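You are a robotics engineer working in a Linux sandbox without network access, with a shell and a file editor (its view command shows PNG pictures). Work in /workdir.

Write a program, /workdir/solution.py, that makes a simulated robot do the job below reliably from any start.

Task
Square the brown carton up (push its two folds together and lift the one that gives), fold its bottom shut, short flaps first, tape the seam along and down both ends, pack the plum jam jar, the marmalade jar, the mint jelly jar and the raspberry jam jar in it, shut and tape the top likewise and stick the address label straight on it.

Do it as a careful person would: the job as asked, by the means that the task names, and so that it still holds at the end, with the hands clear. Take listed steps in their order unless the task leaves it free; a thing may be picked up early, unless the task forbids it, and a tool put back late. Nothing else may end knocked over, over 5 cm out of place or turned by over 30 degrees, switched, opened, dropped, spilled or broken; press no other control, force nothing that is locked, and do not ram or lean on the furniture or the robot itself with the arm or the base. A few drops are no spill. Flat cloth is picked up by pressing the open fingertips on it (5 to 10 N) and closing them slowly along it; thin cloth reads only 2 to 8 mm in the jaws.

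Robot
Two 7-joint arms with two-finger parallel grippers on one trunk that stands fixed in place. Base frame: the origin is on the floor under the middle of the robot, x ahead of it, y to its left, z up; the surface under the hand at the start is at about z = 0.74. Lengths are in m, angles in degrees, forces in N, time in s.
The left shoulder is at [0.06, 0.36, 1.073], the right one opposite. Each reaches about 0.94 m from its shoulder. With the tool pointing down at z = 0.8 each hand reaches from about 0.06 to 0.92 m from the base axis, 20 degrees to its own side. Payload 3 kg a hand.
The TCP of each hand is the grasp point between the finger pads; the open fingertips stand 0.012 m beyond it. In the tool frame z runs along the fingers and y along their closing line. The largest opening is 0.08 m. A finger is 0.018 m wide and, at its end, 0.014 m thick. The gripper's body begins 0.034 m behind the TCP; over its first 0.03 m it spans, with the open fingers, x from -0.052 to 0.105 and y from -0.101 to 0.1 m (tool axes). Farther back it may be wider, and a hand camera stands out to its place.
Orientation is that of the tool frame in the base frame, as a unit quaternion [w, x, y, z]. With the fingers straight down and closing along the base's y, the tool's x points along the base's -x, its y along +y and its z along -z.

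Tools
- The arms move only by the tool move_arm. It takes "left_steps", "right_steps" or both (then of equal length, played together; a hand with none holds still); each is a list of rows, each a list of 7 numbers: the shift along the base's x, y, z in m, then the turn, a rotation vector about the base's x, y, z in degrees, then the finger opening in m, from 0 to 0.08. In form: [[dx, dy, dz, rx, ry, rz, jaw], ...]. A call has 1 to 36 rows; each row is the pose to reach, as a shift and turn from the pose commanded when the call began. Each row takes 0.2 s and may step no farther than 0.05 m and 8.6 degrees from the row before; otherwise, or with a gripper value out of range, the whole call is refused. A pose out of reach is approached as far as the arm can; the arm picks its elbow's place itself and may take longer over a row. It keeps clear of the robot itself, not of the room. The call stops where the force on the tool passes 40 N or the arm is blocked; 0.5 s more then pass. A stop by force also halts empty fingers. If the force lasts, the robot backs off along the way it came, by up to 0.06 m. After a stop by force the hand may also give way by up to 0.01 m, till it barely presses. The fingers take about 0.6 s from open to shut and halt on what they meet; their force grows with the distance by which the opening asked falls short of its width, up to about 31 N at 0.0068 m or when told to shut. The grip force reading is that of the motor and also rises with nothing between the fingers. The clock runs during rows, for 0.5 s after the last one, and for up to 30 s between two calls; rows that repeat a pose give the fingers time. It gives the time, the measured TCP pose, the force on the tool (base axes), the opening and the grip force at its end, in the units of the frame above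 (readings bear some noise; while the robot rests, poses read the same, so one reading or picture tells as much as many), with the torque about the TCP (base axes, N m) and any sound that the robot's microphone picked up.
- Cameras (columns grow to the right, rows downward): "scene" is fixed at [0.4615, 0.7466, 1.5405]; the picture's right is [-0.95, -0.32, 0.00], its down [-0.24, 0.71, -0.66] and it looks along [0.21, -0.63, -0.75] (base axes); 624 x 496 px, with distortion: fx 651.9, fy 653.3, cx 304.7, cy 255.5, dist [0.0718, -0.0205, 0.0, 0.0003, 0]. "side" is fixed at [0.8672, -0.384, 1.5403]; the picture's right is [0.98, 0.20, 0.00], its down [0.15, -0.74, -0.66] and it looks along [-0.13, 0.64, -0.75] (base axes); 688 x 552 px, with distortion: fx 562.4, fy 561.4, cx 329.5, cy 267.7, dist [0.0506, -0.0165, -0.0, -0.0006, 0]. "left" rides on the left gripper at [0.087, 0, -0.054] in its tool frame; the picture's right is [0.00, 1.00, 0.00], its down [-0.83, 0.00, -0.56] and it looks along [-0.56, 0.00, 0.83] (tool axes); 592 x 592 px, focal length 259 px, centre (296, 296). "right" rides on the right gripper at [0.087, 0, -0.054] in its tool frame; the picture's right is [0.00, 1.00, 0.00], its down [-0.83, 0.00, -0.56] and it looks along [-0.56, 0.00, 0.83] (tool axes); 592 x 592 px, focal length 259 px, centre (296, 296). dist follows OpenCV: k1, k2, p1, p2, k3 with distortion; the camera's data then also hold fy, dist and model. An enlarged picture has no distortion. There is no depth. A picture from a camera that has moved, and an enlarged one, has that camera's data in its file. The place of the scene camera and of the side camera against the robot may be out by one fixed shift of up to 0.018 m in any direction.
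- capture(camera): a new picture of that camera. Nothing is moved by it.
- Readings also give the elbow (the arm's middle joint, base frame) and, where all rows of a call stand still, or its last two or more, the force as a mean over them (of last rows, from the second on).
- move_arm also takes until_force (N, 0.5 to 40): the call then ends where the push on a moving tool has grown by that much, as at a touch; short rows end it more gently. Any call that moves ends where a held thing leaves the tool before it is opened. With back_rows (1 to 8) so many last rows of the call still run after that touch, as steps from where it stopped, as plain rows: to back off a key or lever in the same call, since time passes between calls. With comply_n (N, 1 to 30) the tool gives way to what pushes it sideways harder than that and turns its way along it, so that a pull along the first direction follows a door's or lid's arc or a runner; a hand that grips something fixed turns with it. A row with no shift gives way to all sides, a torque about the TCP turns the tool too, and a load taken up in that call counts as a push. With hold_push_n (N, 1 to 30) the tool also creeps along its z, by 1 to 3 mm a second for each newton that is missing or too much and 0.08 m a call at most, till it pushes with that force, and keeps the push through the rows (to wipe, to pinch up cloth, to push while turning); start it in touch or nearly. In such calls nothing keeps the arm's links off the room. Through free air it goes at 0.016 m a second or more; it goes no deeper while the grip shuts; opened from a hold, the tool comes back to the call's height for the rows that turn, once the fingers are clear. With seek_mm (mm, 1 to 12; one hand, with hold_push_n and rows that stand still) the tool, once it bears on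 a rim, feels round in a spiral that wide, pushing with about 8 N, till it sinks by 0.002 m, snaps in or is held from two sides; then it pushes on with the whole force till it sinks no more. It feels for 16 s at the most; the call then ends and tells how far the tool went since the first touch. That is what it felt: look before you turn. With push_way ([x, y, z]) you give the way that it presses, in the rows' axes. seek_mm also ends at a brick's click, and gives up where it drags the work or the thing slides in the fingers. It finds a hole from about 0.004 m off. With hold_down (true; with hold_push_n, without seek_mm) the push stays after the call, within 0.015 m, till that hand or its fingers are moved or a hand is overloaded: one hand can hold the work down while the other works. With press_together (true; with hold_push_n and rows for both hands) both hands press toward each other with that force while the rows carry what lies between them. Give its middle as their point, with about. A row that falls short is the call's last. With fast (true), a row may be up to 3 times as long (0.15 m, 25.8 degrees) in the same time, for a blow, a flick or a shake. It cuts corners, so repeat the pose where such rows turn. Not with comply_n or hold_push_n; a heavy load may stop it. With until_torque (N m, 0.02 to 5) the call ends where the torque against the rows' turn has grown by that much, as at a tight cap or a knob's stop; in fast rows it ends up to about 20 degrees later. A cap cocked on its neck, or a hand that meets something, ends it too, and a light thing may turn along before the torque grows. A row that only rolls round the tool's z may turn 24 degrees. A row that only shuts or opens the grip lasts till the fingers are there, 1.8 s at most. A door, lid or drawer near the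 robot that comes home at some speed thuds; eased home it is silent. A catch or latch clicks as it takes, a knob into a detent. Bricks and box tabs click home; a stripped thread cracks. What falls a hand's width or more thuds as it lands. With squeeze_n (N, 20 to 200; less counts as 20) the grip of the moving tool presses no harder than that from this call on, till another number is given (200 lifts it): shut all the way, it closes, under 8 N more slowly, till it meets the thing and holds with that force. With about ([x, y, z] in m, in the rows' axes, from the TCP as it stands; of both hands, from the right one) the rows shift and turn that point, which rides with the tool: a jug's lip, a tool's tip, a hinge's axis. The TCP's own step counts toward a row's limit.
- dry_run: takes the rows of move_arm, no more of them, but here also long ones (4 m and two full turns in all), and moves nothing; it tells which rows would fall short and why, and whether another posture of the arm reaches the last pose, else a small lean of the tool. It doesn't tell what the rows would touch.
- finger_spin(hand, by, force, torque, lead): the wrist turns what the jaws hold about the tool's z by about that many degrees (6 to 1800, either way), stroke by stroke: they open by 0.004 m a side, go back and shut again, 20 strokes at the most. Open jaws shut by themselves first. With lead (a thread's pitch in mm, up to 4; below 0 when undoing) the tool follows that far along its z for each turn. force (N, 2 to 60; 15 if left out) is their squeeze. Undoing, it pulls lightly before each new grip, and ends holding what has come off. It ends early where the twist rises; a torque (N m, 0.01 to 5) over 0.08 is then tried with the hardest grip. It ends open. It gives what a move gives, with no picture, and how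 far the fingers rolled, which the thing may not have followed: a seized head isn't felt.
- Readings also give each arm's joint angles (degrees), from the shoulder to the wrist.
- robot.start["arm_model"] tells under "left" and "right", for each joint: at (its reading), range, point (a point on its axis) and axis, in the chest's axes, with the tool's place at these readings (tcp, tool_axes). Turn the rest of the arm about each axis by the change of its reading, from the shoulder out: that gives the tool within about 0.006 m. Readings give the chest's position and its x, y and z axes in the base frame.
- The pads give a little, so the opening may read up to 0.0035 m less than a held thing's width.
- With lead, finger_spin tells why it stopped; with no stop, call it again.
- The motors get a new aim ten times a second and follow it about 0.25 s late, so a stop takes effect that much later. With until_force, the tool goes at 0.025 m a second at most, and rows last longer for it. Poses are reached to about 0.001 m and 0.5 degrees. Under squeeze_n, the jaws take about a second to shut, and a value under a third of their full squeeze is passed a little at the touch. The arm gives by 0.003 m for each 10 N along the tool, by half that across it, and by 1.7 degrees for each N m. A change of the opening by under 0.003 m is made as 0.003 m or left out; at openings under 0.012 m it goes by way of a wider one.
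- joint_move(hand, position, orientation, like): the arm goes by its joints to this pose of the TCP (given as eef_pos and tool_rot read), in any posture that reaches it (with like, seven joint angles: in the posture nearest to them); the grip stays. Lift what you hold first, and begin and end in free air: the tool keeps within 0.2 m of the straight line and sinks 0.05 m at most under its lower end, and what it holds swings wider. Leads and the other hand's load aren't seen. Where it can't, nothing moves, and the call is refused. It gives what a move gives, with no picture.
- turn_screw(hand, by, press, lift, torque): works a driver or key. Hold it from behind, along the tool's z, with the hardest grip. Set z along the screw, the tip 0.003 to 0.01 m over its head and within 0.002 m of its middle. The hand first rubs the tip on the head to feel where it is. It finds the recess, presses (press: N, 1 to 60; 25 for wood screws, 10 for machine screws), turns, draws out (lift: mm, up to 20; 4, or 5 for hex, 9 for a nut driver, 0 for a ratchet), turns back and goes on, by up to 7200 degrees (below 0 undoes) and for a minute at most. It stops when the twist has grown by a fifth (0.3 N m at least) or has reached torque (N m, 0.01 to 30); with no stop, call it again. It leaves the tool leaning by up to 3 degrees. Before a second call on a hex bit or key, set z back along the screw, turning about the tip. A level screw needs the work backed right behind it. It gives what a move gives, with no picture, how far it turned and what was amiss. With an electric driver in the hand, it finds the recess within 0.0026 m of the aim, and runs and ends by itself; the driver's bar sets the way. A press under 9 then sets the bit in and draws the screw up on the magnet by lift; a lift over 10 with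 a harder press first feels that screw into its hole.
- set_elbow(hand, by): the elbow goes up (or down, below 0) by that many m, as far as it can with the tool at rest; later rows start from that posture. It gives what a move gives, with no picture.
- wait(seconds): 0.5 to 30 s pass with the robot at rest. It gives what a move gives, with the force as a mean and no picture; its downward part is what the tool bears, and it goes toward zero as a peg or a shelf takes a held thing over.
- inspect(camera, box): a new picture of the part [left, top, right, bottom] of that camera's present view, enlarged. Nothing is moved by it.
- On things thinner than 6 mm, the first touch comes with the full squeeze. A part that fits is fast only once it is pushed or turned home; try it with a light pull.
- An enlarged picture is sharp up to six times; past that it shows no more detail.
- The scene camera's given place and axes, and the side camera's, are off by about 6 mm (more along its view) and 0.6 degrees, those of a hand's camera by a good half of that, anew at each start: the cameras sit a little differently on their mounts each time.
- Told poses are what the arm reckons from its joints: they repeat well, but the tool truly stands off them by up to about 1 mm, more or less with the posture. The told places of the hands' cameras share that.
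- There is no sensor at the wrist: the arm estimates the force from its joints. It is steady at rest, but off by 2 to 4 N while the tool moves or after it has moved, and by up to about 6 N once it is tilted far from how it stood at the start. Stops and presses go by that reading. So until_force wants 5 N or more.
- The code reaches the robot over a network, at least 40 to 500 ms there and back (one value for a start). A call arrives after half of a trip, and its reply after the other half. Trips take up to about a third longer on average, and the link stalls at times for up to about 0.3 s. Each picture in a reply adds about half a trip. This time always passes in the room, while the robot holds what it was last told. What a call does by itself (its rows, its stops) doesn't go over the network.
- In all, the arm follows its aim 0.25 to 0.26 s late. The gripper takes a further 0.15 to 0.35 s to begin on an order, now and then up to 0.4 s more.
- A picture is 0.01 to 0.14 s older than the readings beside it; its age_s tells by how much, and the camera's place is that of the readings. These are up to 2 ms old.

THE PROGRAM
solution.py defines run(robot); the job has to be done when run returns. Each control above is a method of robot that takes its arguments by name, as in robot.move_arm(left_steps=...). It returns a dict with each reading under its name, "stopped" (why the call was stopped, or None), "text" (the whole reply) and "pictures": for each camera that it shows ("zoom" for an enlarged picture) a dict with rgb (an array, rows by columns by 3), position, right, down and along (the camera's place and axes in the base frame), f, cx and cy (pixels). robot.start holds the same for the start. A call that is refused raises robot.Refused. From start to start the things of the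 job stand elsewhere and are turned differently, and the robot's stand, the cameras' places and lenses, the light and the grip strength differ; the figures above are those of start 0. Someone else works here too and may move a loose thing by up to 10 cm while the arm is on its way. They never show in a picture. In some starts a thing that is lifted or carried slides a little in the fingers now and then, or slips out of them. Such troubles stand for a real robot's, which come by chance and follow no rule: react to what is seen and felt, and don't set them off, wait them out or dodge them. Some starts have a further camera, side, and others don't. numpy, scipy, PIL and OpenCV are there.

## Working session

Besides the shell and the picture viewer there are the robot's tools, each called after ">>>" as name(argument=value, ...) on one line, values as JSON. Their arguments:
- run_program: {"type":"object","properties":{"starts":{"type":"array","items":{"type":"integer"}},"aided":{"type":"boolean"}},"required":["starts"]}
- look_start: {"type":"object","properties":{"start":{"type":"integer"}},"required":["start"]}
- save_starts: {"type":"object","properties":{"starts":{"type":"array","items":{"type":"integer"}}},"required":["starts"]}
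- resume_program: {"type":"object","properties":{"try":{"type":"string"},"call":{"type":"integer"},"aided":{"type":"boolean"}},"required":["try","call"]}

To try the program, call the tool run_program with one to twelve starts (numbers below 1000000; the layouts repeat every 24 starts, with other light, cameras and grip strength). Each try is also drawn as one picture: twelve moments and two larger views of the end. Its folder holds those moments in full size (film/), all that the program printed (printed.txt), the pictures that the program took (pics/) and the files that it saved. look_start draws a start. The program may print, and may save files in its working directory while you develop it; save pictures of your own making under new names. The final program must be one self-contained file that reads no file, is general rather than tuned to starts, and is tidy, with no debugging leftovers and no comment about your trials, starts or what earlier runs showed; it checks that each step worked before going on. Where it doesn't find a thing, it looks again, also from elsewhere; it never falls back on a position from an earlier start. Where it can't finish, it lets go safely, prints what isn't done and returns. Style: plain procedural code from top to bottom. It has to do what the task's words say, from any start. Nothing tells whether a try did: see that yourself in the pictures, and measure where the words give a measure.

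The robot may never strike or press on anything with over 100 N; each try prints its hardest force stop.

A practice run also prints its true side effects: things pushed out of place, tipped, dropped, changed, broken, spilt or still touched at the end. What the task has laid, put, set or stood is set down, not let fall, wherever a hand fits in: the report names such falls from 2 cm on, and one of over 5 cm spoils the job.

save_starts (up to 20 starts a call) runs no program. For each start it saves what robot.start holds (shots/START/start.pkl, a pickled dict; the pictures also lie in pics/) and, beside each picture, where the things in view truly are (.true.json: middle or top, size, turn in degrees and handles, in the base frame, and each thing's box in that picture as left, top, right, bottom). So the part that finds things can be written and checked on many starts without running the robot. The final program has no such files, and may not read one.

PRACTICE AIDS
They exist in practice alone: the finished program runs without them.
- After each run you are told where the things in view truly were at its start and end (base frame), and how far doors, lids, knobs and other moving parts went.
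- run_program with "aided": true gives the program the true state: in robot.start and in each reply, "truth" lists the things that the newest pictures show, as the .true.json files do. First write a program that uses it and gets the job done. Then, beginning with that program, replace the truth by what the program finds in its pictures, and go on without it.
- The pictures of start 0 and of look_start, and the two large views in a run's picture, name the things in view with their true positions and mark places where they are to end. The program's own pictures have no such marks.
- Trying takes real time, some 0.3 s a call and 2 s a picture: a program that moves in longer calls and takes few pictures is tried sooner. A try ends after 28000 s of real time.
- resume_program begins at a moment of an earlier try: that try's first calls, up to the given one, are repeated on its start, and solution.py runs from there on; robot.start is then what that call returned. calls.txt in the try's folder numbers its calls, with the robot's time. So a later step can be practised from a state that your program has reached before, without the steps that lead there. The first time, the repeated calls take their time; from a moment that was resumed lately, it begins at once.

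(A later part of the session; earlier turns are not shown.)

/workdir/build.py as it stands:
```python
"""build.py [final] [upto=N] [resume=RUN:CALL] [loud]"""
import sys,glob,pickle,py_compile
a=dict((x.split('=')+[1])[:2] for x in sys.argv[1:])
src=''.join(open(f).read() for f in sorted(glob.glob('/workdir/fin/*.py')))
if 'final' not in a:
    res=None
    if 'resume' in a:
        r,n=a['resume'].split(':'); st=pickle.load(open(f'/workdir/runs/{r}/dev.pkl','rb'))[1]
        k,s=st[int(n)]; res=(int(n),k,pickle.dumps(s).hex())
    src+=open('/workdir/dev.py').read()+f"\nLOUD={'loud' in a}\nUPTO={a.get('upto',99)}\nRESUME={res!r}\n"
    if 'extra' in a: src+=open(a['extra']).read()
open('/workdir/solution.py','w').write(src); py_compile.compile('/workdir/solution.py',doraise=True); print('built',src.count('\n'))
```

```bash
cd /workdir; cut -c1-200 runs/054_start17/log.txt | grep -v "side_views\|JAR\|calibrate:" | tail -36
```

```text
[10 13s] slide_carton:697 l[0.735 0.058 0.784] F[ 0 -1  1] w0.0799
[11 14s] slide_carton:698 l[0.737 0.057 0.766] F[ 0 -1  1] w0.0799 stopped in row 4 (left hand): the force on the tool changed by as much as was asked; the commanded pose now lies on the row's line, a
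[12 16s]    moved brown carton [0.741, 0.12, 0.742] -90.0 -> [0.608, 0.051, 0.742] -93.0 0
[12 16s] slide_carton:701 l[ 0.596 -0.012  0.766] F[2 0 6] w0.0799
[16 28s] FIT lying [0.606 0.048] [-3.  4.  2.  0.  0.  4.] 0.84 T[0.607 0.051 0.742] y-93.0 t0 in[0.565, 0.053, 0.813] bbf=0 btf=0 bw=178 lbf=0 ltf=0 lw=2 rbf=-0 rtf=-0 rw=2
[17 28s] feel_table:710 r[ 0.586 -0.212  0.772] F[-1  1  1] w0.0400
[18 31s] feel_table:711 r[ 0.586 -0.212  0.752] F[0 0 0] w0.0400 stopped in row 7 (right hand): the force on the tool changed by as much as was asked; the commanded pose now lies on the row's line, as
[22 36s] FIT lying [0.607 0.048] [-3.  4.  3. -0.  1.  6.] 0.82 T[0.607 0.051 0.742] y-93.0 t0 in[0.565, 0.053, 0.813] btf=0 bw=178 lbf=0 ltf=0 lw=2 rbf=-0 rtf=-0 rw=2
[31 46s] CAL {'left': array([ 0.   , -0.001,  0.004, -0.044,  0.287, -0.098]), 'right': array([-0.002,  0.001,  0.001, -0.379,  0.043,  0.241])} 0.7401 0.5360000000000001
[31 46s] ===== squaring the carton up
[36 55s] FIT lying [0.607 0.05 ] [-3.  4.  5. -1.  4.  1.] 0.94 T[0.607 0.051 0.742] y-93.0 t0 in[0.565, 0.053, 0.813] bbf=0 btf=0 bw=178 fbf=0 ftf=0 lbf=0 ltf=0 lw=2 rbf=-0 rtf=-0 rw=2
[37 55s] open_folds:737 l[0.613 0.169 0.773] F[ 0 -1  0] w0.0400 r[ 0.595 -0.21   0.781] F[-1 -2 -1] w0.0400
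[38 58s] open_folds:738 l[0.613 0.168 0.754] F[0 0 0] w0.0400 r[ 0.595 -0.209  0.761] F[ 0 -1  0] w0.0400
[39 59s] open_folds:739 l[0.613 0.157 0.754] F[ 1 29  4] w0.0401 r[ 0.597 -0.198  0.761] F[ -4 -30   6] w0.0400
[40 62s] open_folds:740 l[0.612 0.157 0.754] F[1 7 1] w0.0400 r[ 0.597 -0.178  0.831] F[-2 -6  0] w0.0400
[41 70s]    moved brown carton [0.607, 0.049, 0.742] -93.0 -> [0.607, 0.024, 0.742] -93.0 0
[41 70s] open_folds:745 l[0.613 0.133 0.754] F[2 8 1] w0.0400 r[ 0.597 -0.202  0.831] F[ 0 -6  2] w0.0400
[42 71s] open_folds:746 l[0.613 0.138 0.755] F[ 0  1 -2] w0.0400 r[ 0.6   -0.118  0.892] F[-1 -1  1] w0.0400
[44 85s] open_folds:748 l[0.613 0.132 0.754] F[0 6 0] w0.0401 r[ 0.597 -0.194  0.844] F[-2 -5  4] w0.0400
[45 88s]    moved brown carton [0.607, 0.022, 0.742] -93.0 -> [0.607, 0.047, 0.742] -93.0 0
[45 88s] open_folds:749 l[0.613 0.156 0.754] F[0 4 2] w0.0400 r[ 0.598 -0.169  0.844] F[ 0 -7  3] w0.0400
[46 89s] open_folds:750 l[0.613 0.172 0.754] F[ 1 -1  0] w0.0400 r[ 0.595 -0.2    0.815] F[0 0 0] w0.0400
[50 96s] FIT lying [0.607 0.048] [-3. 35.  0.  2.  2. -1.] 0.96 T[0.607 0.048 0.742] y-93.0 t0 in[0.565, 0.05, 0.813] bbf=0 btf=0 bw=146 lbf=0 ltf=0 lw=34 rbf=-0 rtf=-0 rw=34
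[51 96s] stand_bottom_up:769 l[0.607 0.199 1.099] F[1 0 0] w0.0799
[52 98s] stand_bottom_up:769 l[0.516 0.33  1.109] F[ 1 -1  0] w0.0799
[53 101s] stand_bottom_up:771 r[ 0.476 -0.203  1.   ] F[0 0 0] w0.0799
[54 102s] stand_bottom_up:772 r[ 0.435 -0.098  0.949] F[ 1  1 -1] w0.0799 q[  86    6  -29  158 -119   79   42]
[55 106s] stand_bottom_up:773 r[ 0.436 -0.099  0.78 ] F[ 0 -1  0] w0.0218
[56 108s] stand_bottom_up:774 r[ 0.506 -0.102  0.78 ] F[ 1 -3  0] w0.0218
[57 109s] stand_bottom_up:775 r[ 0.506 -0.102  0.779] F[ 1 -2  0] w0.0032
[58 111s] stand_bottom_up:779 r[ 0.51  -0.003  0.791] F[2 0 3] w0.0032
[60 132s] stand_bottom_up:781 r[ 0.508 -0.049  0.809] F[0 1 2] w0.0032
[61 135s]    moved brown carton [0.606, 0.048, 0.742] -92.0 -> [0.647, 0.154, 0.827] -145.0 45
[61 135s] stand_bottom_up:793 r[0.553 0.109 0.941] F[0 0 0] w0.0032 right hand out of reach, approached as far as the arm can: row 16 (row 16: the arm would meet the other arm; short by 0.007 m and 4.
[62 139s] let_go:1266 l[0.516 0.33  1.109] F[ 0  0 -1] w0.0799 r[0.553 0.109 0.943] F[ 0 -1  0] w0.0032 right hand out of reach, approached as far as the arm can: row 1 (row 1: the arm would meet the 
[62 140s] END
```

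```bash
cd /workdir && ls && wc -l fin/*.py dev.py build.py && cat fin/a_head.py fin/b_motion.py
```

```text
__pycache__
build.py
dev.py
fin
kin.py
last.sh
layouts.pkl
mk.sh
mont.py
pics
rep.py
runs
shots
solution.py
src
start0
tools.py
v
vt.py
   87 fin/a_head.py
  155 fin/b_motion.py
  239 fin/c_vision.py
  163 fin/d_find.py
  606 fin/e_steps.py
   54 fin/f_run.py
   71 dev.py
   12 build.py
 1387 total
"""Square up, shut, tape, pack and label the brown carton with two arms and their hand cameras."""
from types import SimpleNamespace

import cv2
import numpy as np
from scipy.spatial.transform import Rotation

HANDS = ("left", "right")
SIDE = {"left": 1, "right": -1}
JARS = ("plum jam jar", "marmalade jar", "mint jelly jar", "raspberry jam jar")

# Sizes of the things, in m.
LONG, SHORT, CARD = 0.200, 0.140, 0.003     # the carton's inner length and width, the card's thickness
WALL, FLAP = 0.096, 0.071                   # the walls' height, the flaps' length
INSET, FLAP_GAP = 0.0035, 0.003             # set-back of the short flaps' creases and of all flaps' sides
FLAT_ANGLE = 2.7                            # degrees between the walls of the flat carton
JAR_RADIUS, JAR_HEIGHT, LID_SPOT = 0.026, 0.067, 0.021
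LABEL_LENGTH, LABEL_WIDTH, FEEDER_HEIGHT = 0.100, 0.060, 0.075

# The tape gun as it lies, from the middle of its roll: x toward the roller, z from the table.
ROLL_RADIUS, HUB_RADIUS, ROLL_TOP = 0.053, 0.036, 0.058
HANDLE_ENDS, HANDLE_SIDES, HANDLE_TOP = (-0.186, -0.062), (-0.0375, -0.017), 0.045
GUN_GRIP = (-0.0795, -0.027, 0.029)
ROLLER = (-0.1865, -0.034, 0.0)             # the roller in the tool frame, with the gun in the hand

# Colours under white light: log(R/G), log(B/G), their spread, and the range of log brightness against the picture's.
COLOURS = {
    "card": (0.19, -0.33, 0.07, -9, 9),
    "table": (-0.14, -0.23, 0.07, -9, 9),
    "gold": (0.13, -0.48, 0.12, -9, 9),
    "red": (1.01, -0.12, 0.20, -9, 9),
    "roll": (0.38, -0.70, 0.12, -9, 9),
    "tape": (0.38, -0.62, 0.11, -9, 9),
    "paper": (0.00, -0.04, 0.07, 0.1, 9),
    "feeder": (-0.04, 0.06, 0.10, -9, -0.45),
    "plum jam jar": (0.59, 0.31, 0.18, -9, 9),
    "marmalade jar": (0.66, -0.93, 0.15, -9, 9),
    "mint jelly jar": (-0.50, -0.77, 0.18, -9, 9),
    "raspberry jam jar": (1.20, 0.12, 0.20, -9, 9),
}

S = SimpleNamespace()   # the robot, its latest readings and what has been found so far


class Failed(Exception):
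    """A step could not be done."""


# ---------------------------------------------------------------- geometry

def vec(*values):
    return np.array(values, float)


def unit(v):
    return v / np.linalg.norm(v)


def sin(degrees):
    return np.sin(np.radians(degrees))


def cos(degrees):
    return np.cos(np.radians(degrees))


def rot_x(a):
    return np.array([[1, 0, 0], [0, cos(a), -sin(a)], [0, sin(a), cos(a)]])


def rot_y(a):
    return np.array([[cos(a), 0, sin(a)], [0, 1, 0], [-sin(a), 0, cos(a)]])


def rot_z(a):
    return np.array([[cos(a), -sin(a), 0], [sin(a), cos(a), 0], [0, 0, 1]])


def tool_axes(fingers, camera):
    """The tool's orientation from the way its fingers point and the side its camera is on."""
    return np.column_stack([camera, np.cross(fingers, camera), fingers])


X, Y, Z = np.eye(3)
DOWN = tool_axes(-Z, -X)


# ---------------------------------------------------------------- moving the arms
# A pose is (position, orientation, opening); a part that is None or left out stays as it is.

# Arm postures, as joint angles, for a hand that points down with its camera toward the robot, outward or away.
CAMERA_NEAR = (5, 0, 5, 118, 0, 62, 10)
CAMERA_OUT = (5, 10, 8, 105, 15, 62, -85)
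CAMERA_FAR = (20, 25, 10, 100, 0, 50, -140)


def position(hand):
    return np.array(S.reading[hand + "_eef_pos"])


def orientation(hand):
    return Rotation.from_quat(np.roll(S.reading[hand + "_tool_rot"], -1)).as_matrix()


def opening(hand):
    return S.reading[hand + "_width"]


def reset_aim(hand):
    """The arm drops its commanded pose for the measured one after a stop; keep in step with it."""
    S.aim[hand] = (position(hand), orientation(hand), S.aim[hand][2])


def turn_between(a, b):
    return Rotation.from_matrix(b @ a.T).as_rotvec(degrees=True)


def rows_through(targets, step, turn):
    """Per hand, the poses in small steps along straight lines through its targets; the hands keep in time."""
    rows = {hand: [S.aim[hand]] for hand in targets}
    for k in range(max(map(len, targets.values()))):
        legs = {}
        for hand, poses in targets.items():
            old, new = rows[hand][-1], tuple(poses[min(k, len(poses) - 1)]) + (None, None)
            new = [was if wanted is None else wanted for was, wanted in zip(old, new)]
            legs[hand] = (old, new[0] - old[0], turn_between(old[1], new[1]), new[2])
        count = int(np.ceil(max(max(np.linalg.norm(shift) / step, np.linalg.norm(spin) / turn, 1) - 1e-9
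                                for _, shift, spin, _ in legs.values())))
        for hand, (old, shift, spin, jaws) in legs.items():
            for share in np.arange(1, count + 1) / count:
                spun = Rotation.from_rotvec(share * spin, degrees=True).as_matrix()
                rows[hand].append((old[0] + share * shift, spun @ old[1], jaws))
    return {hand: poses[1:] for hand, poses in rows.items()}


def move(left=None, right=None, step=0.045, turn=8, hold=0, exact=True, **options):
    """Take one or both hands to a pose, or through a list of poses; gives the reply.

    step and turn: the most per row. hold: rows to stand still at the end. exact: falling short is a failure.
    """
    targets = {hand: poses if isinstance(poses, list) else [poses]
               for hand, poses in zip(HANDS, (left, right)) if poses is not None}
    rows = {hand: poses + poses[-1:] * hold for hand, poses in rows_through(targets, step, turn).items()}
    while any(rows.values()):
        steps = {hand + "_steps": [[*map(float, p - S.aim[hand][0]), *map(float, turn_between(S.aim[hand][1], r)), float(j)]
                                   for p, r, j in poses[:36]] for hand, poses in rows.items()}
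        S.reading = S.robot.move_arm(**steps, **options)
        for hand, poses in rows.items():
            S.aim[hand], rows[hand] = poses[:36][-1], poses[36:]
        if S.reading["stopped"]:
            for hand in HANDS:
                reset_aim(hand)
            if "until_force" in options and "as was asked" in S.reading["stopped"]:
                break
            raise Failed(S.reading["stopped"])
        for hand in rows:
            if hand + " hand out of reach" in S.reading["text"]:
                short = np.linalg.norm(position(hand) - S.aim[hand][0])
                reset_aim(hand)
                if exact and short > 0.015:
                    raise Failed(f"the {hand} hand cannot reach its pose")
    return S.reading


def move_hand(hand, poses, **options):
    return move(**{hand: poses}, **options)


def move_both(poses_of, **options):
    """poses_of(side) gives the poses of the left (1) and of the right (-1) hand."""
    return move(poses_of(1), poses_of(-1), **options)


def set_jaws(hand, width):
    move_hand(hand, (None, None, width), hold=2)


def shifted(hand, *shift):
    return (S.aim[hand][0] + vec(*shift),)


def above(pose, height):
    return (pose[0] + height * Z, *pose[1:])


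def wait(seconds):
    S.reading = S.robot.wait(seconds=seconds)


def swing(hand, pose, posture):
    """Go through free air to a pose by the joints, ending near the given posture."""
    quaternion = np.roll(Rotation.from_matrix(pose[1]).as_quat(), 1)
    try:
        S.reading = S.robot.joint_move(hand=hand, position=pose[0].tolist(), orientation=quaternion.tolist(),
                                       like=list(posture))
    except S.robot.Refused as refusal:
        raise Failed(f"the {hand} arm cannot change its posture: {refusal}") from None
    reset_aim(hand)
    if S.reading["stopped"]:
        raise Failed(S.reading["stopped"])


def travel(poses, posture):
    """Take hands that are in free air to their poses: straight if they are near the posture, else by the joints."""
    for hand, pose in poses.items():
        off = np.abs(np.array(S.reading[hand + "_joint angles"]) - posture)
        if off[:6].max() > 45 or off[6] > 130:
            swing(hand, pose, posture)
    move(**poses, hold=1, exact=False)


def withdraw(*hands):
    """Lift hands straight up, then out to their own side, clear above everything on the table."""
    paths = {}
    for hand in hands:
        x, y, z = S.aim[hand][0]
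        top = max(z, S.table + 0.36)
        paths[hand] = [(vec(x, y, min(top, z + 0.14)),),
                       (vec(min(x, S.edge + 0.11), SIDE[hand] * max(SIDE[hand] * y, 0.2), top),)]
    move(**paths, exact=False)


def park(*hands):
    withdraw(*hands)
    travel({hand: (vec(S.edge - 0.02, SIDE[hand] * 0.33, S.table + 0.37), DOWN, 0.08) for hand in hands}, CAMERA_NEAR)


def by_tip(point, axes, jaws, edge=0):
    """The pose that puts the fingertips at a point: their middle (0), their camera-side edge (1) or the other edge (-1)."""
    return point - axes @ vec(0.009 * edge, 0, 0.012), axes, jaws


def sideways(side, lean):
    """Pointing down, the camera to the left (1) or right (-1), leaning that way by some degrees."""
    return rot_x(-side * lean) @ rot_z(-side * 90) @ DOWN


def endways(end, lean):
    """Pointing down, the camera away from the robot (1) or toward it (-1), leaning that way by some degrees."""
    return rot_y(end * lean) @ rot_z(90 + 90 * end) @ DOWN
```

```bash
cd /workdir && cat fin/c_vision.py fin/d_find.py
```

```text
# ---------------------------------------------------------------- pictures and model fitting

CLEAR_ROWS = 372    # below this row of a hand camera's picture the hand sees itself


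def log_colours(rgb):
    """Per pixel: log(R/G), log(B/G) and log(G)."""
    red, green, blue = np.log(rgb.astype(np.float32) + 8).transpose(2, 0, 1)
    return np.dstack([red - green, blue - green, green])


def white_balance(picture):
    """The colour cast of a hand camera, read off the white body of its own gripper."""
    return np.median(log_colours(picture["rgb"][560:, 200:400]), axis=(0, 1)) * (1, 1, 0)


def make_view(hand, picture):
    rgb = cv2.GaussianBlur(picture["rgb"][:CLEAR_ROWS], (0, 0), 0.7)
    colours = log_colours(rgb) - S.tint[hand].astype(np.float32)
    colours[..., 2] -= np.median(colours[..., 2])
    view = SimpleNamespace(
        hand=hand, rgb=rgb.astype(np.float32), colours=colours,
        told_place=np.array(picture["position"]), focal=picture["f"], centre=vec(picture["cx"], picture["cy"]) - 0.5,
        told_axes=np.column_stack([picture["right"], picture["down"], picture["along"]]))
    mount_camera(view, S.mount[hand])
    return view


def mount_camera(view, mount):
    """Correct the told pose of a view by the camera's shift and turn on its mount."""
    view.place = view.told_place + view.told_axes @ mount[:3]
    view.axes = view.told_axes @ Rotation.from_rotvec(mount[3:], degrees=True).as_matrix()


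def project(view, points):
    local = (points - view.place) @ view.axes
    return local[..., :2] / np.maximum(local[..., 2:], 0.02) * view.focal + view.centre


def sample(image, pixels, outside=0.0):
    """Bilinear samples of an image at an array of (column, row) pairs."""
    return cv2.remap(image, pixels.astype(np.float32), None, cv2.INTER_LINEAR, borderValue=(outside,) * 3)


def in_picture(view, pixels, margin=0):
    rows, columns = view.rgb.shape[:2]
    return np.all((pixels >= margin) & (pixels <= vec(columns, rows) - 1 - margin), axis=-1)


def likeness(view, name):
    """How much each pixel looks like the named colour, from 0 to 1."""
    red, blue, spread, darkest, brightest = COLOURS[name]
    light = view.colours[..., 2]
    distance = ((view.colours[..., 0] - red) ** 2 + (view.colours[..., 1] - blue) ** 2
                + (light - np.clip(light, darkest, brightest)) ** 2)
    return (1 / (1 + (distance / (1.5 * spread) ** 2) ** 2)).astype(np.float32)


def silhouette(view, pieces):
    """The mask that a list of convex pieces covers in a view."""
    mask = np.zeros(view.rgb.shape[:2], np.uint8)
    for piece in project(view, pieces):
        hull = cv2.convexHull(np.clip(piece * 16, -30000, 30000).astype(np.int32))
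        cv2.fillConvexPoly(mask, hull, 1, shift=4)
    return mask


def fit_region(views, model, start, steps, colour):
    """Shift a model's parameters, in ever smaller steps, till it covers as much of a colour and as little else as it can."""
    gains = [2 * likeness(view, colour) - 1 for view in views]

    def score(values):
        pieces = model(values)
        return sum(cv2.sumElems(gain * silhouette(view, pieces))[0] for view, gain in zip(views, gains))

    best, best_score = np.array(start, float), score(start)
    for scale in (1, 0.5, 0.25, 0.12):
        for _ in range(8):
            before = best_score
            for change in np.diag(steps)[np.flatnonzero(steps)] * scale:
                for trial in (best + change, best - change):
                    trial_score = score(trial)
                    if trial_score > best_score:
                        best, best_score = trial, trial_score
                        break
            if best_score == before:
                break
    return best


def outline(view, pieces):
    """Points along the silhouette: weights on the pieces' corners, and the outward normal in the picture."""
    corners = project(view, pieces)
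    count = corners.shape[1]
    weights, normals = [], []
    for number, piece in enumerate(corners):
        hull = cv2.convexHull(piece.astype(np.float32), returnPoints=False).ravel()
        for a, b in zip(hull, np.roll(hull, -1)):
            along = piece[b] - piece[a]
            length = np.linalg.norm(along)
            if length < 2:
                continue
            samples = int(np.clip(length / 5, 1, 60))
            share = (np.arange(samples) + 0.5) / samples
            weight = np.zeros((samples, corners.size // 2))
            weight[:, number * count + a], weight[:, number * count + b] = 1 - share, share
            weights.append(weight)
            normals.append(np.tile(vec(along[1], -along[0]) / length, (samples, 1)))
    weights, normals = np.vstack(weights), np.vstack(normals)
    pixels = weights @ corners.reshape(-1, 2)
    covered = sample(silhouette(view, pieces).astype(np.float32), (pixels + 2.5 * normals)[None])[0] > 0.2
    keep = ~covered & in_picture(view, pixels, 4)
    return weights[keep], normals[keep], pixels[keep]


def find_edges(view, match, pixels, normals, reach):
    """Along each normal, where the matching colour ends (in pixels from the given point), and how clearly."""
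    offsets = np.arange(-reach - 2, reach + 2.1, 0.5)
    line = pixels[:, None] + offsets[:, None] * normals[:, None]
    rgb, inside = sample(view.rgb, line), sample(match, line)
    change = np.linalg.norm(rgb[:, 5:-3] - rgb[:, 3:-5], axis=2) / (rgb[:, 4:-4].sum(axis=2) + 100)
    ends = np.clip(inside[:, :-8] - inside[:, 8:], 0, 1)
    offsets = offsets[4:-4]
    rows = np.arange(len(pixels))
    peak = np.argmax(ends * np.sqrt(change) / (1 + (offsets / reach) ** 2), axis=1)
    near = np.abs(offsets - offsets[peak, None]) <= 1.5
    weight = near * change ** 3 + 1e-12
    return (weight @ offsets) / weight.sum(axis=1), ends[rows, peak]


def fit_edges(views, model, start, spread, colour, reaches=(8, 5, 3, 3)):
    """Fit a model's outline to the edges of a colour; gives the parameters and the share of the outline that was found.

    model(values, view) gives the pieces. spread says how far each parameter is expected to be off; 0 keeps it fixed.
    """
    start, spread = np.array(start, float), np.array(spread, float)
    values, free = start.copy(), np.flatnonzero(spread)
    matches = [likeness(view, colour) for view in views]
    for reach in reaches:
        slopes, gaps, clarity = [], [], []
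        for view, match in zip(views, matches):
            weights, normals, pixels = outline(view, model(values, view))
            if len(pixels) == 0:
                continue
            gap, clear = find_edges(view, match, pixels, normals, reach)
            slope = []
            for change in np.diag(spread)[free]:
                pieces = model(values + 0.02 * change, view)
                moved = weights @ project(view, pieces).reshape(-1, 2)
                slope.append(np.sum((moved - pixels) * normals, axis=1) / 0.02)
            slopes.append(np.column_stack(slope))
            gaps.append(gap)
            clarity.append(clear)
        if not gaps:
            return values, 0.0
        slopes, gaps, clarity = np.vstack(slopes), np.concatenate(gaps), np.concatenate(clarity)
        step, off = np.zeros(len(free)), (values - start)[free] / spread[free]
        for tolerance in (reach, reach / 2, reach / 4):
            weight = clarity * (clarity > 0.25) / (1 + ((gaps - slopes @ step) / tolerance) ** 2) / 4
            step = np.linalg.solve(slopes.T * weight @ slopes + np.eye(len(free)), slopes.T * weight @ gaps - off)
        values[free] += step * spread[free]
    return values, np.mean((clarity > 0.25) & (np.abs(gaps - slopes @ step) < 1.5))


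def search(views, parts, turns=(0,), near=None):
    """The place and turn on the table where flat, coloured parts (outline, height, colour, hollow) match best, and how well.

    With near, only places within 0.12 m of that one count.
    """
    cell, half = 0.004, 70
    xs, ys = np.arange(0.42, 1.0, cell), np.arange(-0.62, 0.66, cell)
    allowed = 1 if near is None else np.hypot(xs[:, None] - near[0], ys - near[1]) < 0.12
    maps = []
    for _, height, colour, _ in parts:
        grid = np.stack(np.broadcast_arrays(xs[:, None], ys, S.table + height), axis=-1)
        maps.append(np.max([sample(likeness(view, colour), project(view, grid)) for view in views], axis=0))
    best = (0.0, 0.0, 0.0, 0.0)
    for turn in turns:
        score = allowed
        for (shape, _, _, hollow), plan in zip(parts, maps):
            kernel = np.zeros((2 * half + 1, 2 * half + 1), np.uint8)
            polygon = np.int32(16 * ((shape @ rot_z(turn)[:2, :2].T)[:, ::-1] / cell + half))
            if hollow:
                cv2.polylines(kernel, [polygon], True, 1, shift=4)
            else:
                cv2.fillPoly(kernel, [polygon], 1, shift=4)
            score = score * cv2.filter2D(plan, -1, kernel / np.float32(kernel.sum()), borderType=cv2.BORDER_CONSTANT)
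        i, j = np.unravel_index(np.argmax(score), score.shape)
        best = max(best, (float(score[i, j]), xs[i], ys[j], turn))
    return vec(*best[1:]), best[0]


def circle(radius):
    angles = np.arange(0, 360, 15)
    return radius * np.column_stack([cos(angles), sin(angles)])


def rectangle(x0, x1, y0, y1):
    return np.array([[x0, y0], [x1, y0], [x1, y1], [x0, y1]])


def place_shape(shape, x, y, turn, z):
    return np.column_stack([shape, np.zeros(len(shape))]) @ rot_z(turn).T + (x, y, z)


# ---------------------------------------------------------------- the carton's shape

def carton_pieces(attitude, values, other_end=0.0):
    """The carton's walls and flaps as boxes of eight corners.

    attitude: "lying" on a long wall, "standing" with its tube upright, or "on end" on a short wall.
    values: x, y, turn, the angle between the walls, and how far the far, near, left and right flaps are folded in.
    other_end: how far the four flaps of the tube's other end are folded in.
    """
    x, y, turn, angle = values[:4]
    along, across, tube = {
        "lying": (-Y, vec(0, -cos(angle), sin(angle)), -X),
        "standing": (X, vec(cos(angle), sin(angle), 0), Z),
        "on end": (vec(0, cos(angle), sin(angle)), Y, -X),
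    }[attitude]
    walls = ((LONG * along, SHORT * across, INSET), (-LONG * along, SHORT * across, INSET),
             (SHORT * across, LONG * along, 0), (-SHORT * across, LONG * along, 0))
    boxes = []
    for (offset, width, inset), fold in zip(walls, values[4:8]):
        side = unit(width)
        out = unit(offset - side * (offset @ side))
        half = WALL / 2 - inset
        boxes.append((offset / 2 - half * tube, width, 2 * half * tube, CARD * out))
        for end, bend in ((1, fold), (-1, other_end)):
            thickness = CARD * (cos(bend) * out + end * sin(bend) * tube)
            boxes.append(((offset + CARD * out - thickness) / 2 + end * half * tube, width - 2 * FLAP_GAP * side,
                          FLAP * (end * cos(bend) * tube - sin(bend) * out), thickness))
    shares = np.array([(1, a, b, c) for a in (-0.5, 0.5) for b in (0, 1) for c in (0, 1)])
    pieces = shares @ np.array(boxes)
    if attitude == "lying":
        pieces = pieces + SHORT / 2 * across
    return pieces @ rot_z(turn).T + (x, y, S.table - pieces[..., 2].min())


# ---------------------------------------------------------------- finding the things

def look(hand):
    return make_view(hand, S.robot.capture(camera=hand)["pictures"][hand])


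def overviews(hands=HANDS):
    """Pictures of the table from above, taken from another place each time that more are asked for."""
    for x, y, z in ((0.04, 0.24, 0.36), (0.12, 0.36, 0.34), (0.0, 0.17, 0.44)):
        withdraw(*hands)
        travel({hand: (vec(S.edge + x, SIDE[hand] * y, S.table + z), DOWN, 0.08) for hand in hands}, CAMERA_NEAR)
        yield [look(hand) for hand in hands]


def see_edge(views):
    """How far ahead the table begins."""
    xs, ys = np.arange(0.35, 0.75, 0.002), np.arange(-0.5, 0.5, 0.01)
    grid = np.stack(np.broadcast_arrays(xs[:, None], ys, S.table), axis=-1)
    plan = np.max([sample(likeness(view, "table"), project(view, grid)) for view in views], axis=0).mean(axis=1)
    rise = plan[6:] - plan[:-6]
    return xs[np.argmax(rise) + 3] if rise.max() > 0.3 else None


def see_flat_carton(views):
    half = WALL / 2 + FLAP
    place, score = search(views, [(rectangle(-half, half, -LONG / 2 - SHORT, LONG / 2), 0.01, "card", False)],
                          range(-60, 61, 5))
    return vec(*place, FLAT_ANGLE, 0, 0, 0, 0) if score > 0.8 else None


def see_jar(views, name, floor=0.0, near=None):
    """The middle of a jar that stands on the table, or so much higher."""
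    height = floor + JAR_HEIGHT
    place, score = search(views, [(circle(LID_SPOT - 0.004), height, name, False),
                                  (circle(LID_SPOT + 0.003), height, "gold", True)], near=near)
    if score < 0.3:
        return None

    def model(values, view):
        return place_shape(circle(LID_SPOT), *values, 0, S.table + height)[None]

    place, found = fit_edges(views, model, place[:2], [0.005, 0.005], name)
    return place if found > 0.6 else None


def see_gun(views):
    """The middle of the tape gun's roll, and the gun's turn."""
    handle = rectangle(*HANDLE_ENDS, *HANDLE_SIDES)
    place, score = search(views, [(circle(HUB_RADIUS - 0.004), ROLL_TOP, "red", False),
                                  (circle(ROLL_RADIUS - 0.008), ROLL_TOP, "roll", True),
                                  (handle, HANDLE_TOP, "red", False)], range(-90, 91, 3))
    if score < 0.3:
        return None

    def model(values, view):
        bar = np.vstack([place_shape(handle, *values, S.table + z) for z in (HANDLE_TOP, HANDLE_TOP - 0.028)])
        return np.stack([place_shape(circle(HUB_RADIUS), *values, S.table + ROLL_TOP), np.tile(bar, (3, 1))])

    place, found = fit_edges(views, model, place, [0.005, 0.005, 3], "red")
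    return place if found > 0.55 else None


def fit_label(views, place, z):
    def model(values, view):
        return place_shape(rectangle(-LABEL_LENGTH / 2, LABEL_LENGTH / 2, -LABEL_WIDTH / 2, LABEL_WIDTH / 2), *values, z)[None]

    place, found = fit_edges(views, model, place, [0.005, 0.005, 5], "paper")
    return place if found > 0.55 else None


def see_label(views):
    """The middle of the label on its feeder, and its turn; its x runs from the free end to the feeder."""
    x, y = LABEL_LENGTH / 2, LABEL_WIDTH / 2
    place, score = search(views, [(rectangle(-x, x, -y, y), FEEDER_HEIGHT, "paper", False),
                                  (rectangle(x + 0.004, x + 0.02, -y, y), FEEDER_HEIGHT, "feeder", False),
                                  (rectangle(0, x, y + 0.003, y + 0.011), FEEDER_HEIGHT, "feeder", False),
                                  (rectangle(0, x, -y - 0.011, -y - 0.003), FEEDER_HEIGHT, "feeder", False)],
                          range(-90, 91, 5))
    return fit_label(views, place, S.table + FEEDER_HEIGHT) if score > 0.15 else None


def find(name, see, hands=HANDS):
    """Look for a thing from one place after another."""
    for views in overviews(hands):
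        place = see(views)
        if place is not None:
            return place
    raise Failed(f"the {name} is nowhere to be seen")


def survey():
    """Find everything that the job needs."""
    seekers = {"table's edge": see_edge, "carton": see_flat_carton, "tape gun": see_gun, "label": see_label}
    seekers.update({name: lambda views, name=name: see_jar(views, name) for name in JARS})
    S.places = {}
    for views in overviews():
        for name in seekers.keys() - S.places.keys():
            place = seekers[name](views)
            if place is not None:
                S.places[name] = place
        if len(S.places) == len(seekers):
            S.edge, S.carton = S.places.pop("table's edge"), S.places.pop("carton")
            return
    raise Failed("not found: " + ", ".join(sorted(seekers.keys() - S.places.keys())))


def side_views(x, y, rise=0.0):
    """A picture of a place from each side."""
    withdraw(*HANDS)
    travel({hand: (vec(x, y + side * 0.19, S.table + 0.36 + rise), sideways(side, 18), 0.08)
            for hand, side in SIDE.items()}, CAMERA_OUT)
    return [look(hand) for hand in HANDS]


def fit_carton(views, guess):
    """The carton's parameters near a guess, and the share of its outline that was found."""
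    def model(values, view=None):
        return carton_pieces(S.attitude, values, S.other_end)

    loose = np.ones(4) if S.attitude == "standing" else np.zeros(4)
    values = fit_region(views, model, guess, [0.02, 0.02, 8, 0, 0, 0, 0, 0], "card")
    values = fit_region(views, model, values, [0.008, 0.008, 4, 8, *(40 * loose)], "card")
    return fit_edges(views, model, values, [0.005, 0.005, 3, 3, *(6 + 4 * loose)], "card")


def find_carton():
    """Measure the carton afresh, starting from how it is expected to be."""
    for shift, rise in ((0, 0), (0, 0.05), (-0.06, 0.08)):
        x, y = S.carton[:2]
        views = side_views(min(x, S.edge + 0.14) + shift, y - (0.06 if S.attitude == "lying" else 0), rise)
        values, found = fit_carton(views, S.carton)
        if found > 0.6:
            S.carton = values
            return views
        S.carton[:2] = values[:2]
    raise Failed("the carton does not look as it should")


def calibrate():
    """Work out how each camera sits on its hand, from pictures of the flat carton with the hand turned several ways."""
    def model(values, view):
        first = 8 + 6 * HANDS.index(view.hand)
        mount_camera(view, values[first:first + 6])
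        return carton_pieces("lying", values)[3:9]

    for _ in range(3):
        views = find_carton()
        x, y = S.carton[0], S.carton[1] - 0.07
        for ahead, height, turn, posture in ((0.07, 0.27, -165, CAMERA_FAR), (0.0, 0.25, -60, CAMERA_OUT),
                                             (0.0, 0.30, 15, CAMERA_NEAR)):
            travel({hand: (vec(x + ahead, y + side * 0.17, S.table + height), rot_z(side * turn) @ DOWN)
                    for hand, side in SIDE.items()}, posture)
            views += [look(hand) for hand in HANDS]
        values, found = fit_edges(views, model, [*S.carton[:3], FLAT_ANGLE, 0, 0, 0, 0, *np.zeros(12)],
                                  [0.01, 0.01, 5, 0, 0, 0, 0, 0] + 2 * [0.003, 0.003, 0.003, 0.3, 0.3, 0.3],
                                  "card", (8, 5, 3, 3, 3))
        if found > 0.8:
            S.mount = {"left": values[8:14], "right": values[14:]}
            S.carton = values[:8]
            return
    raise Failed("the pictures of the flat carton do not agree")
```

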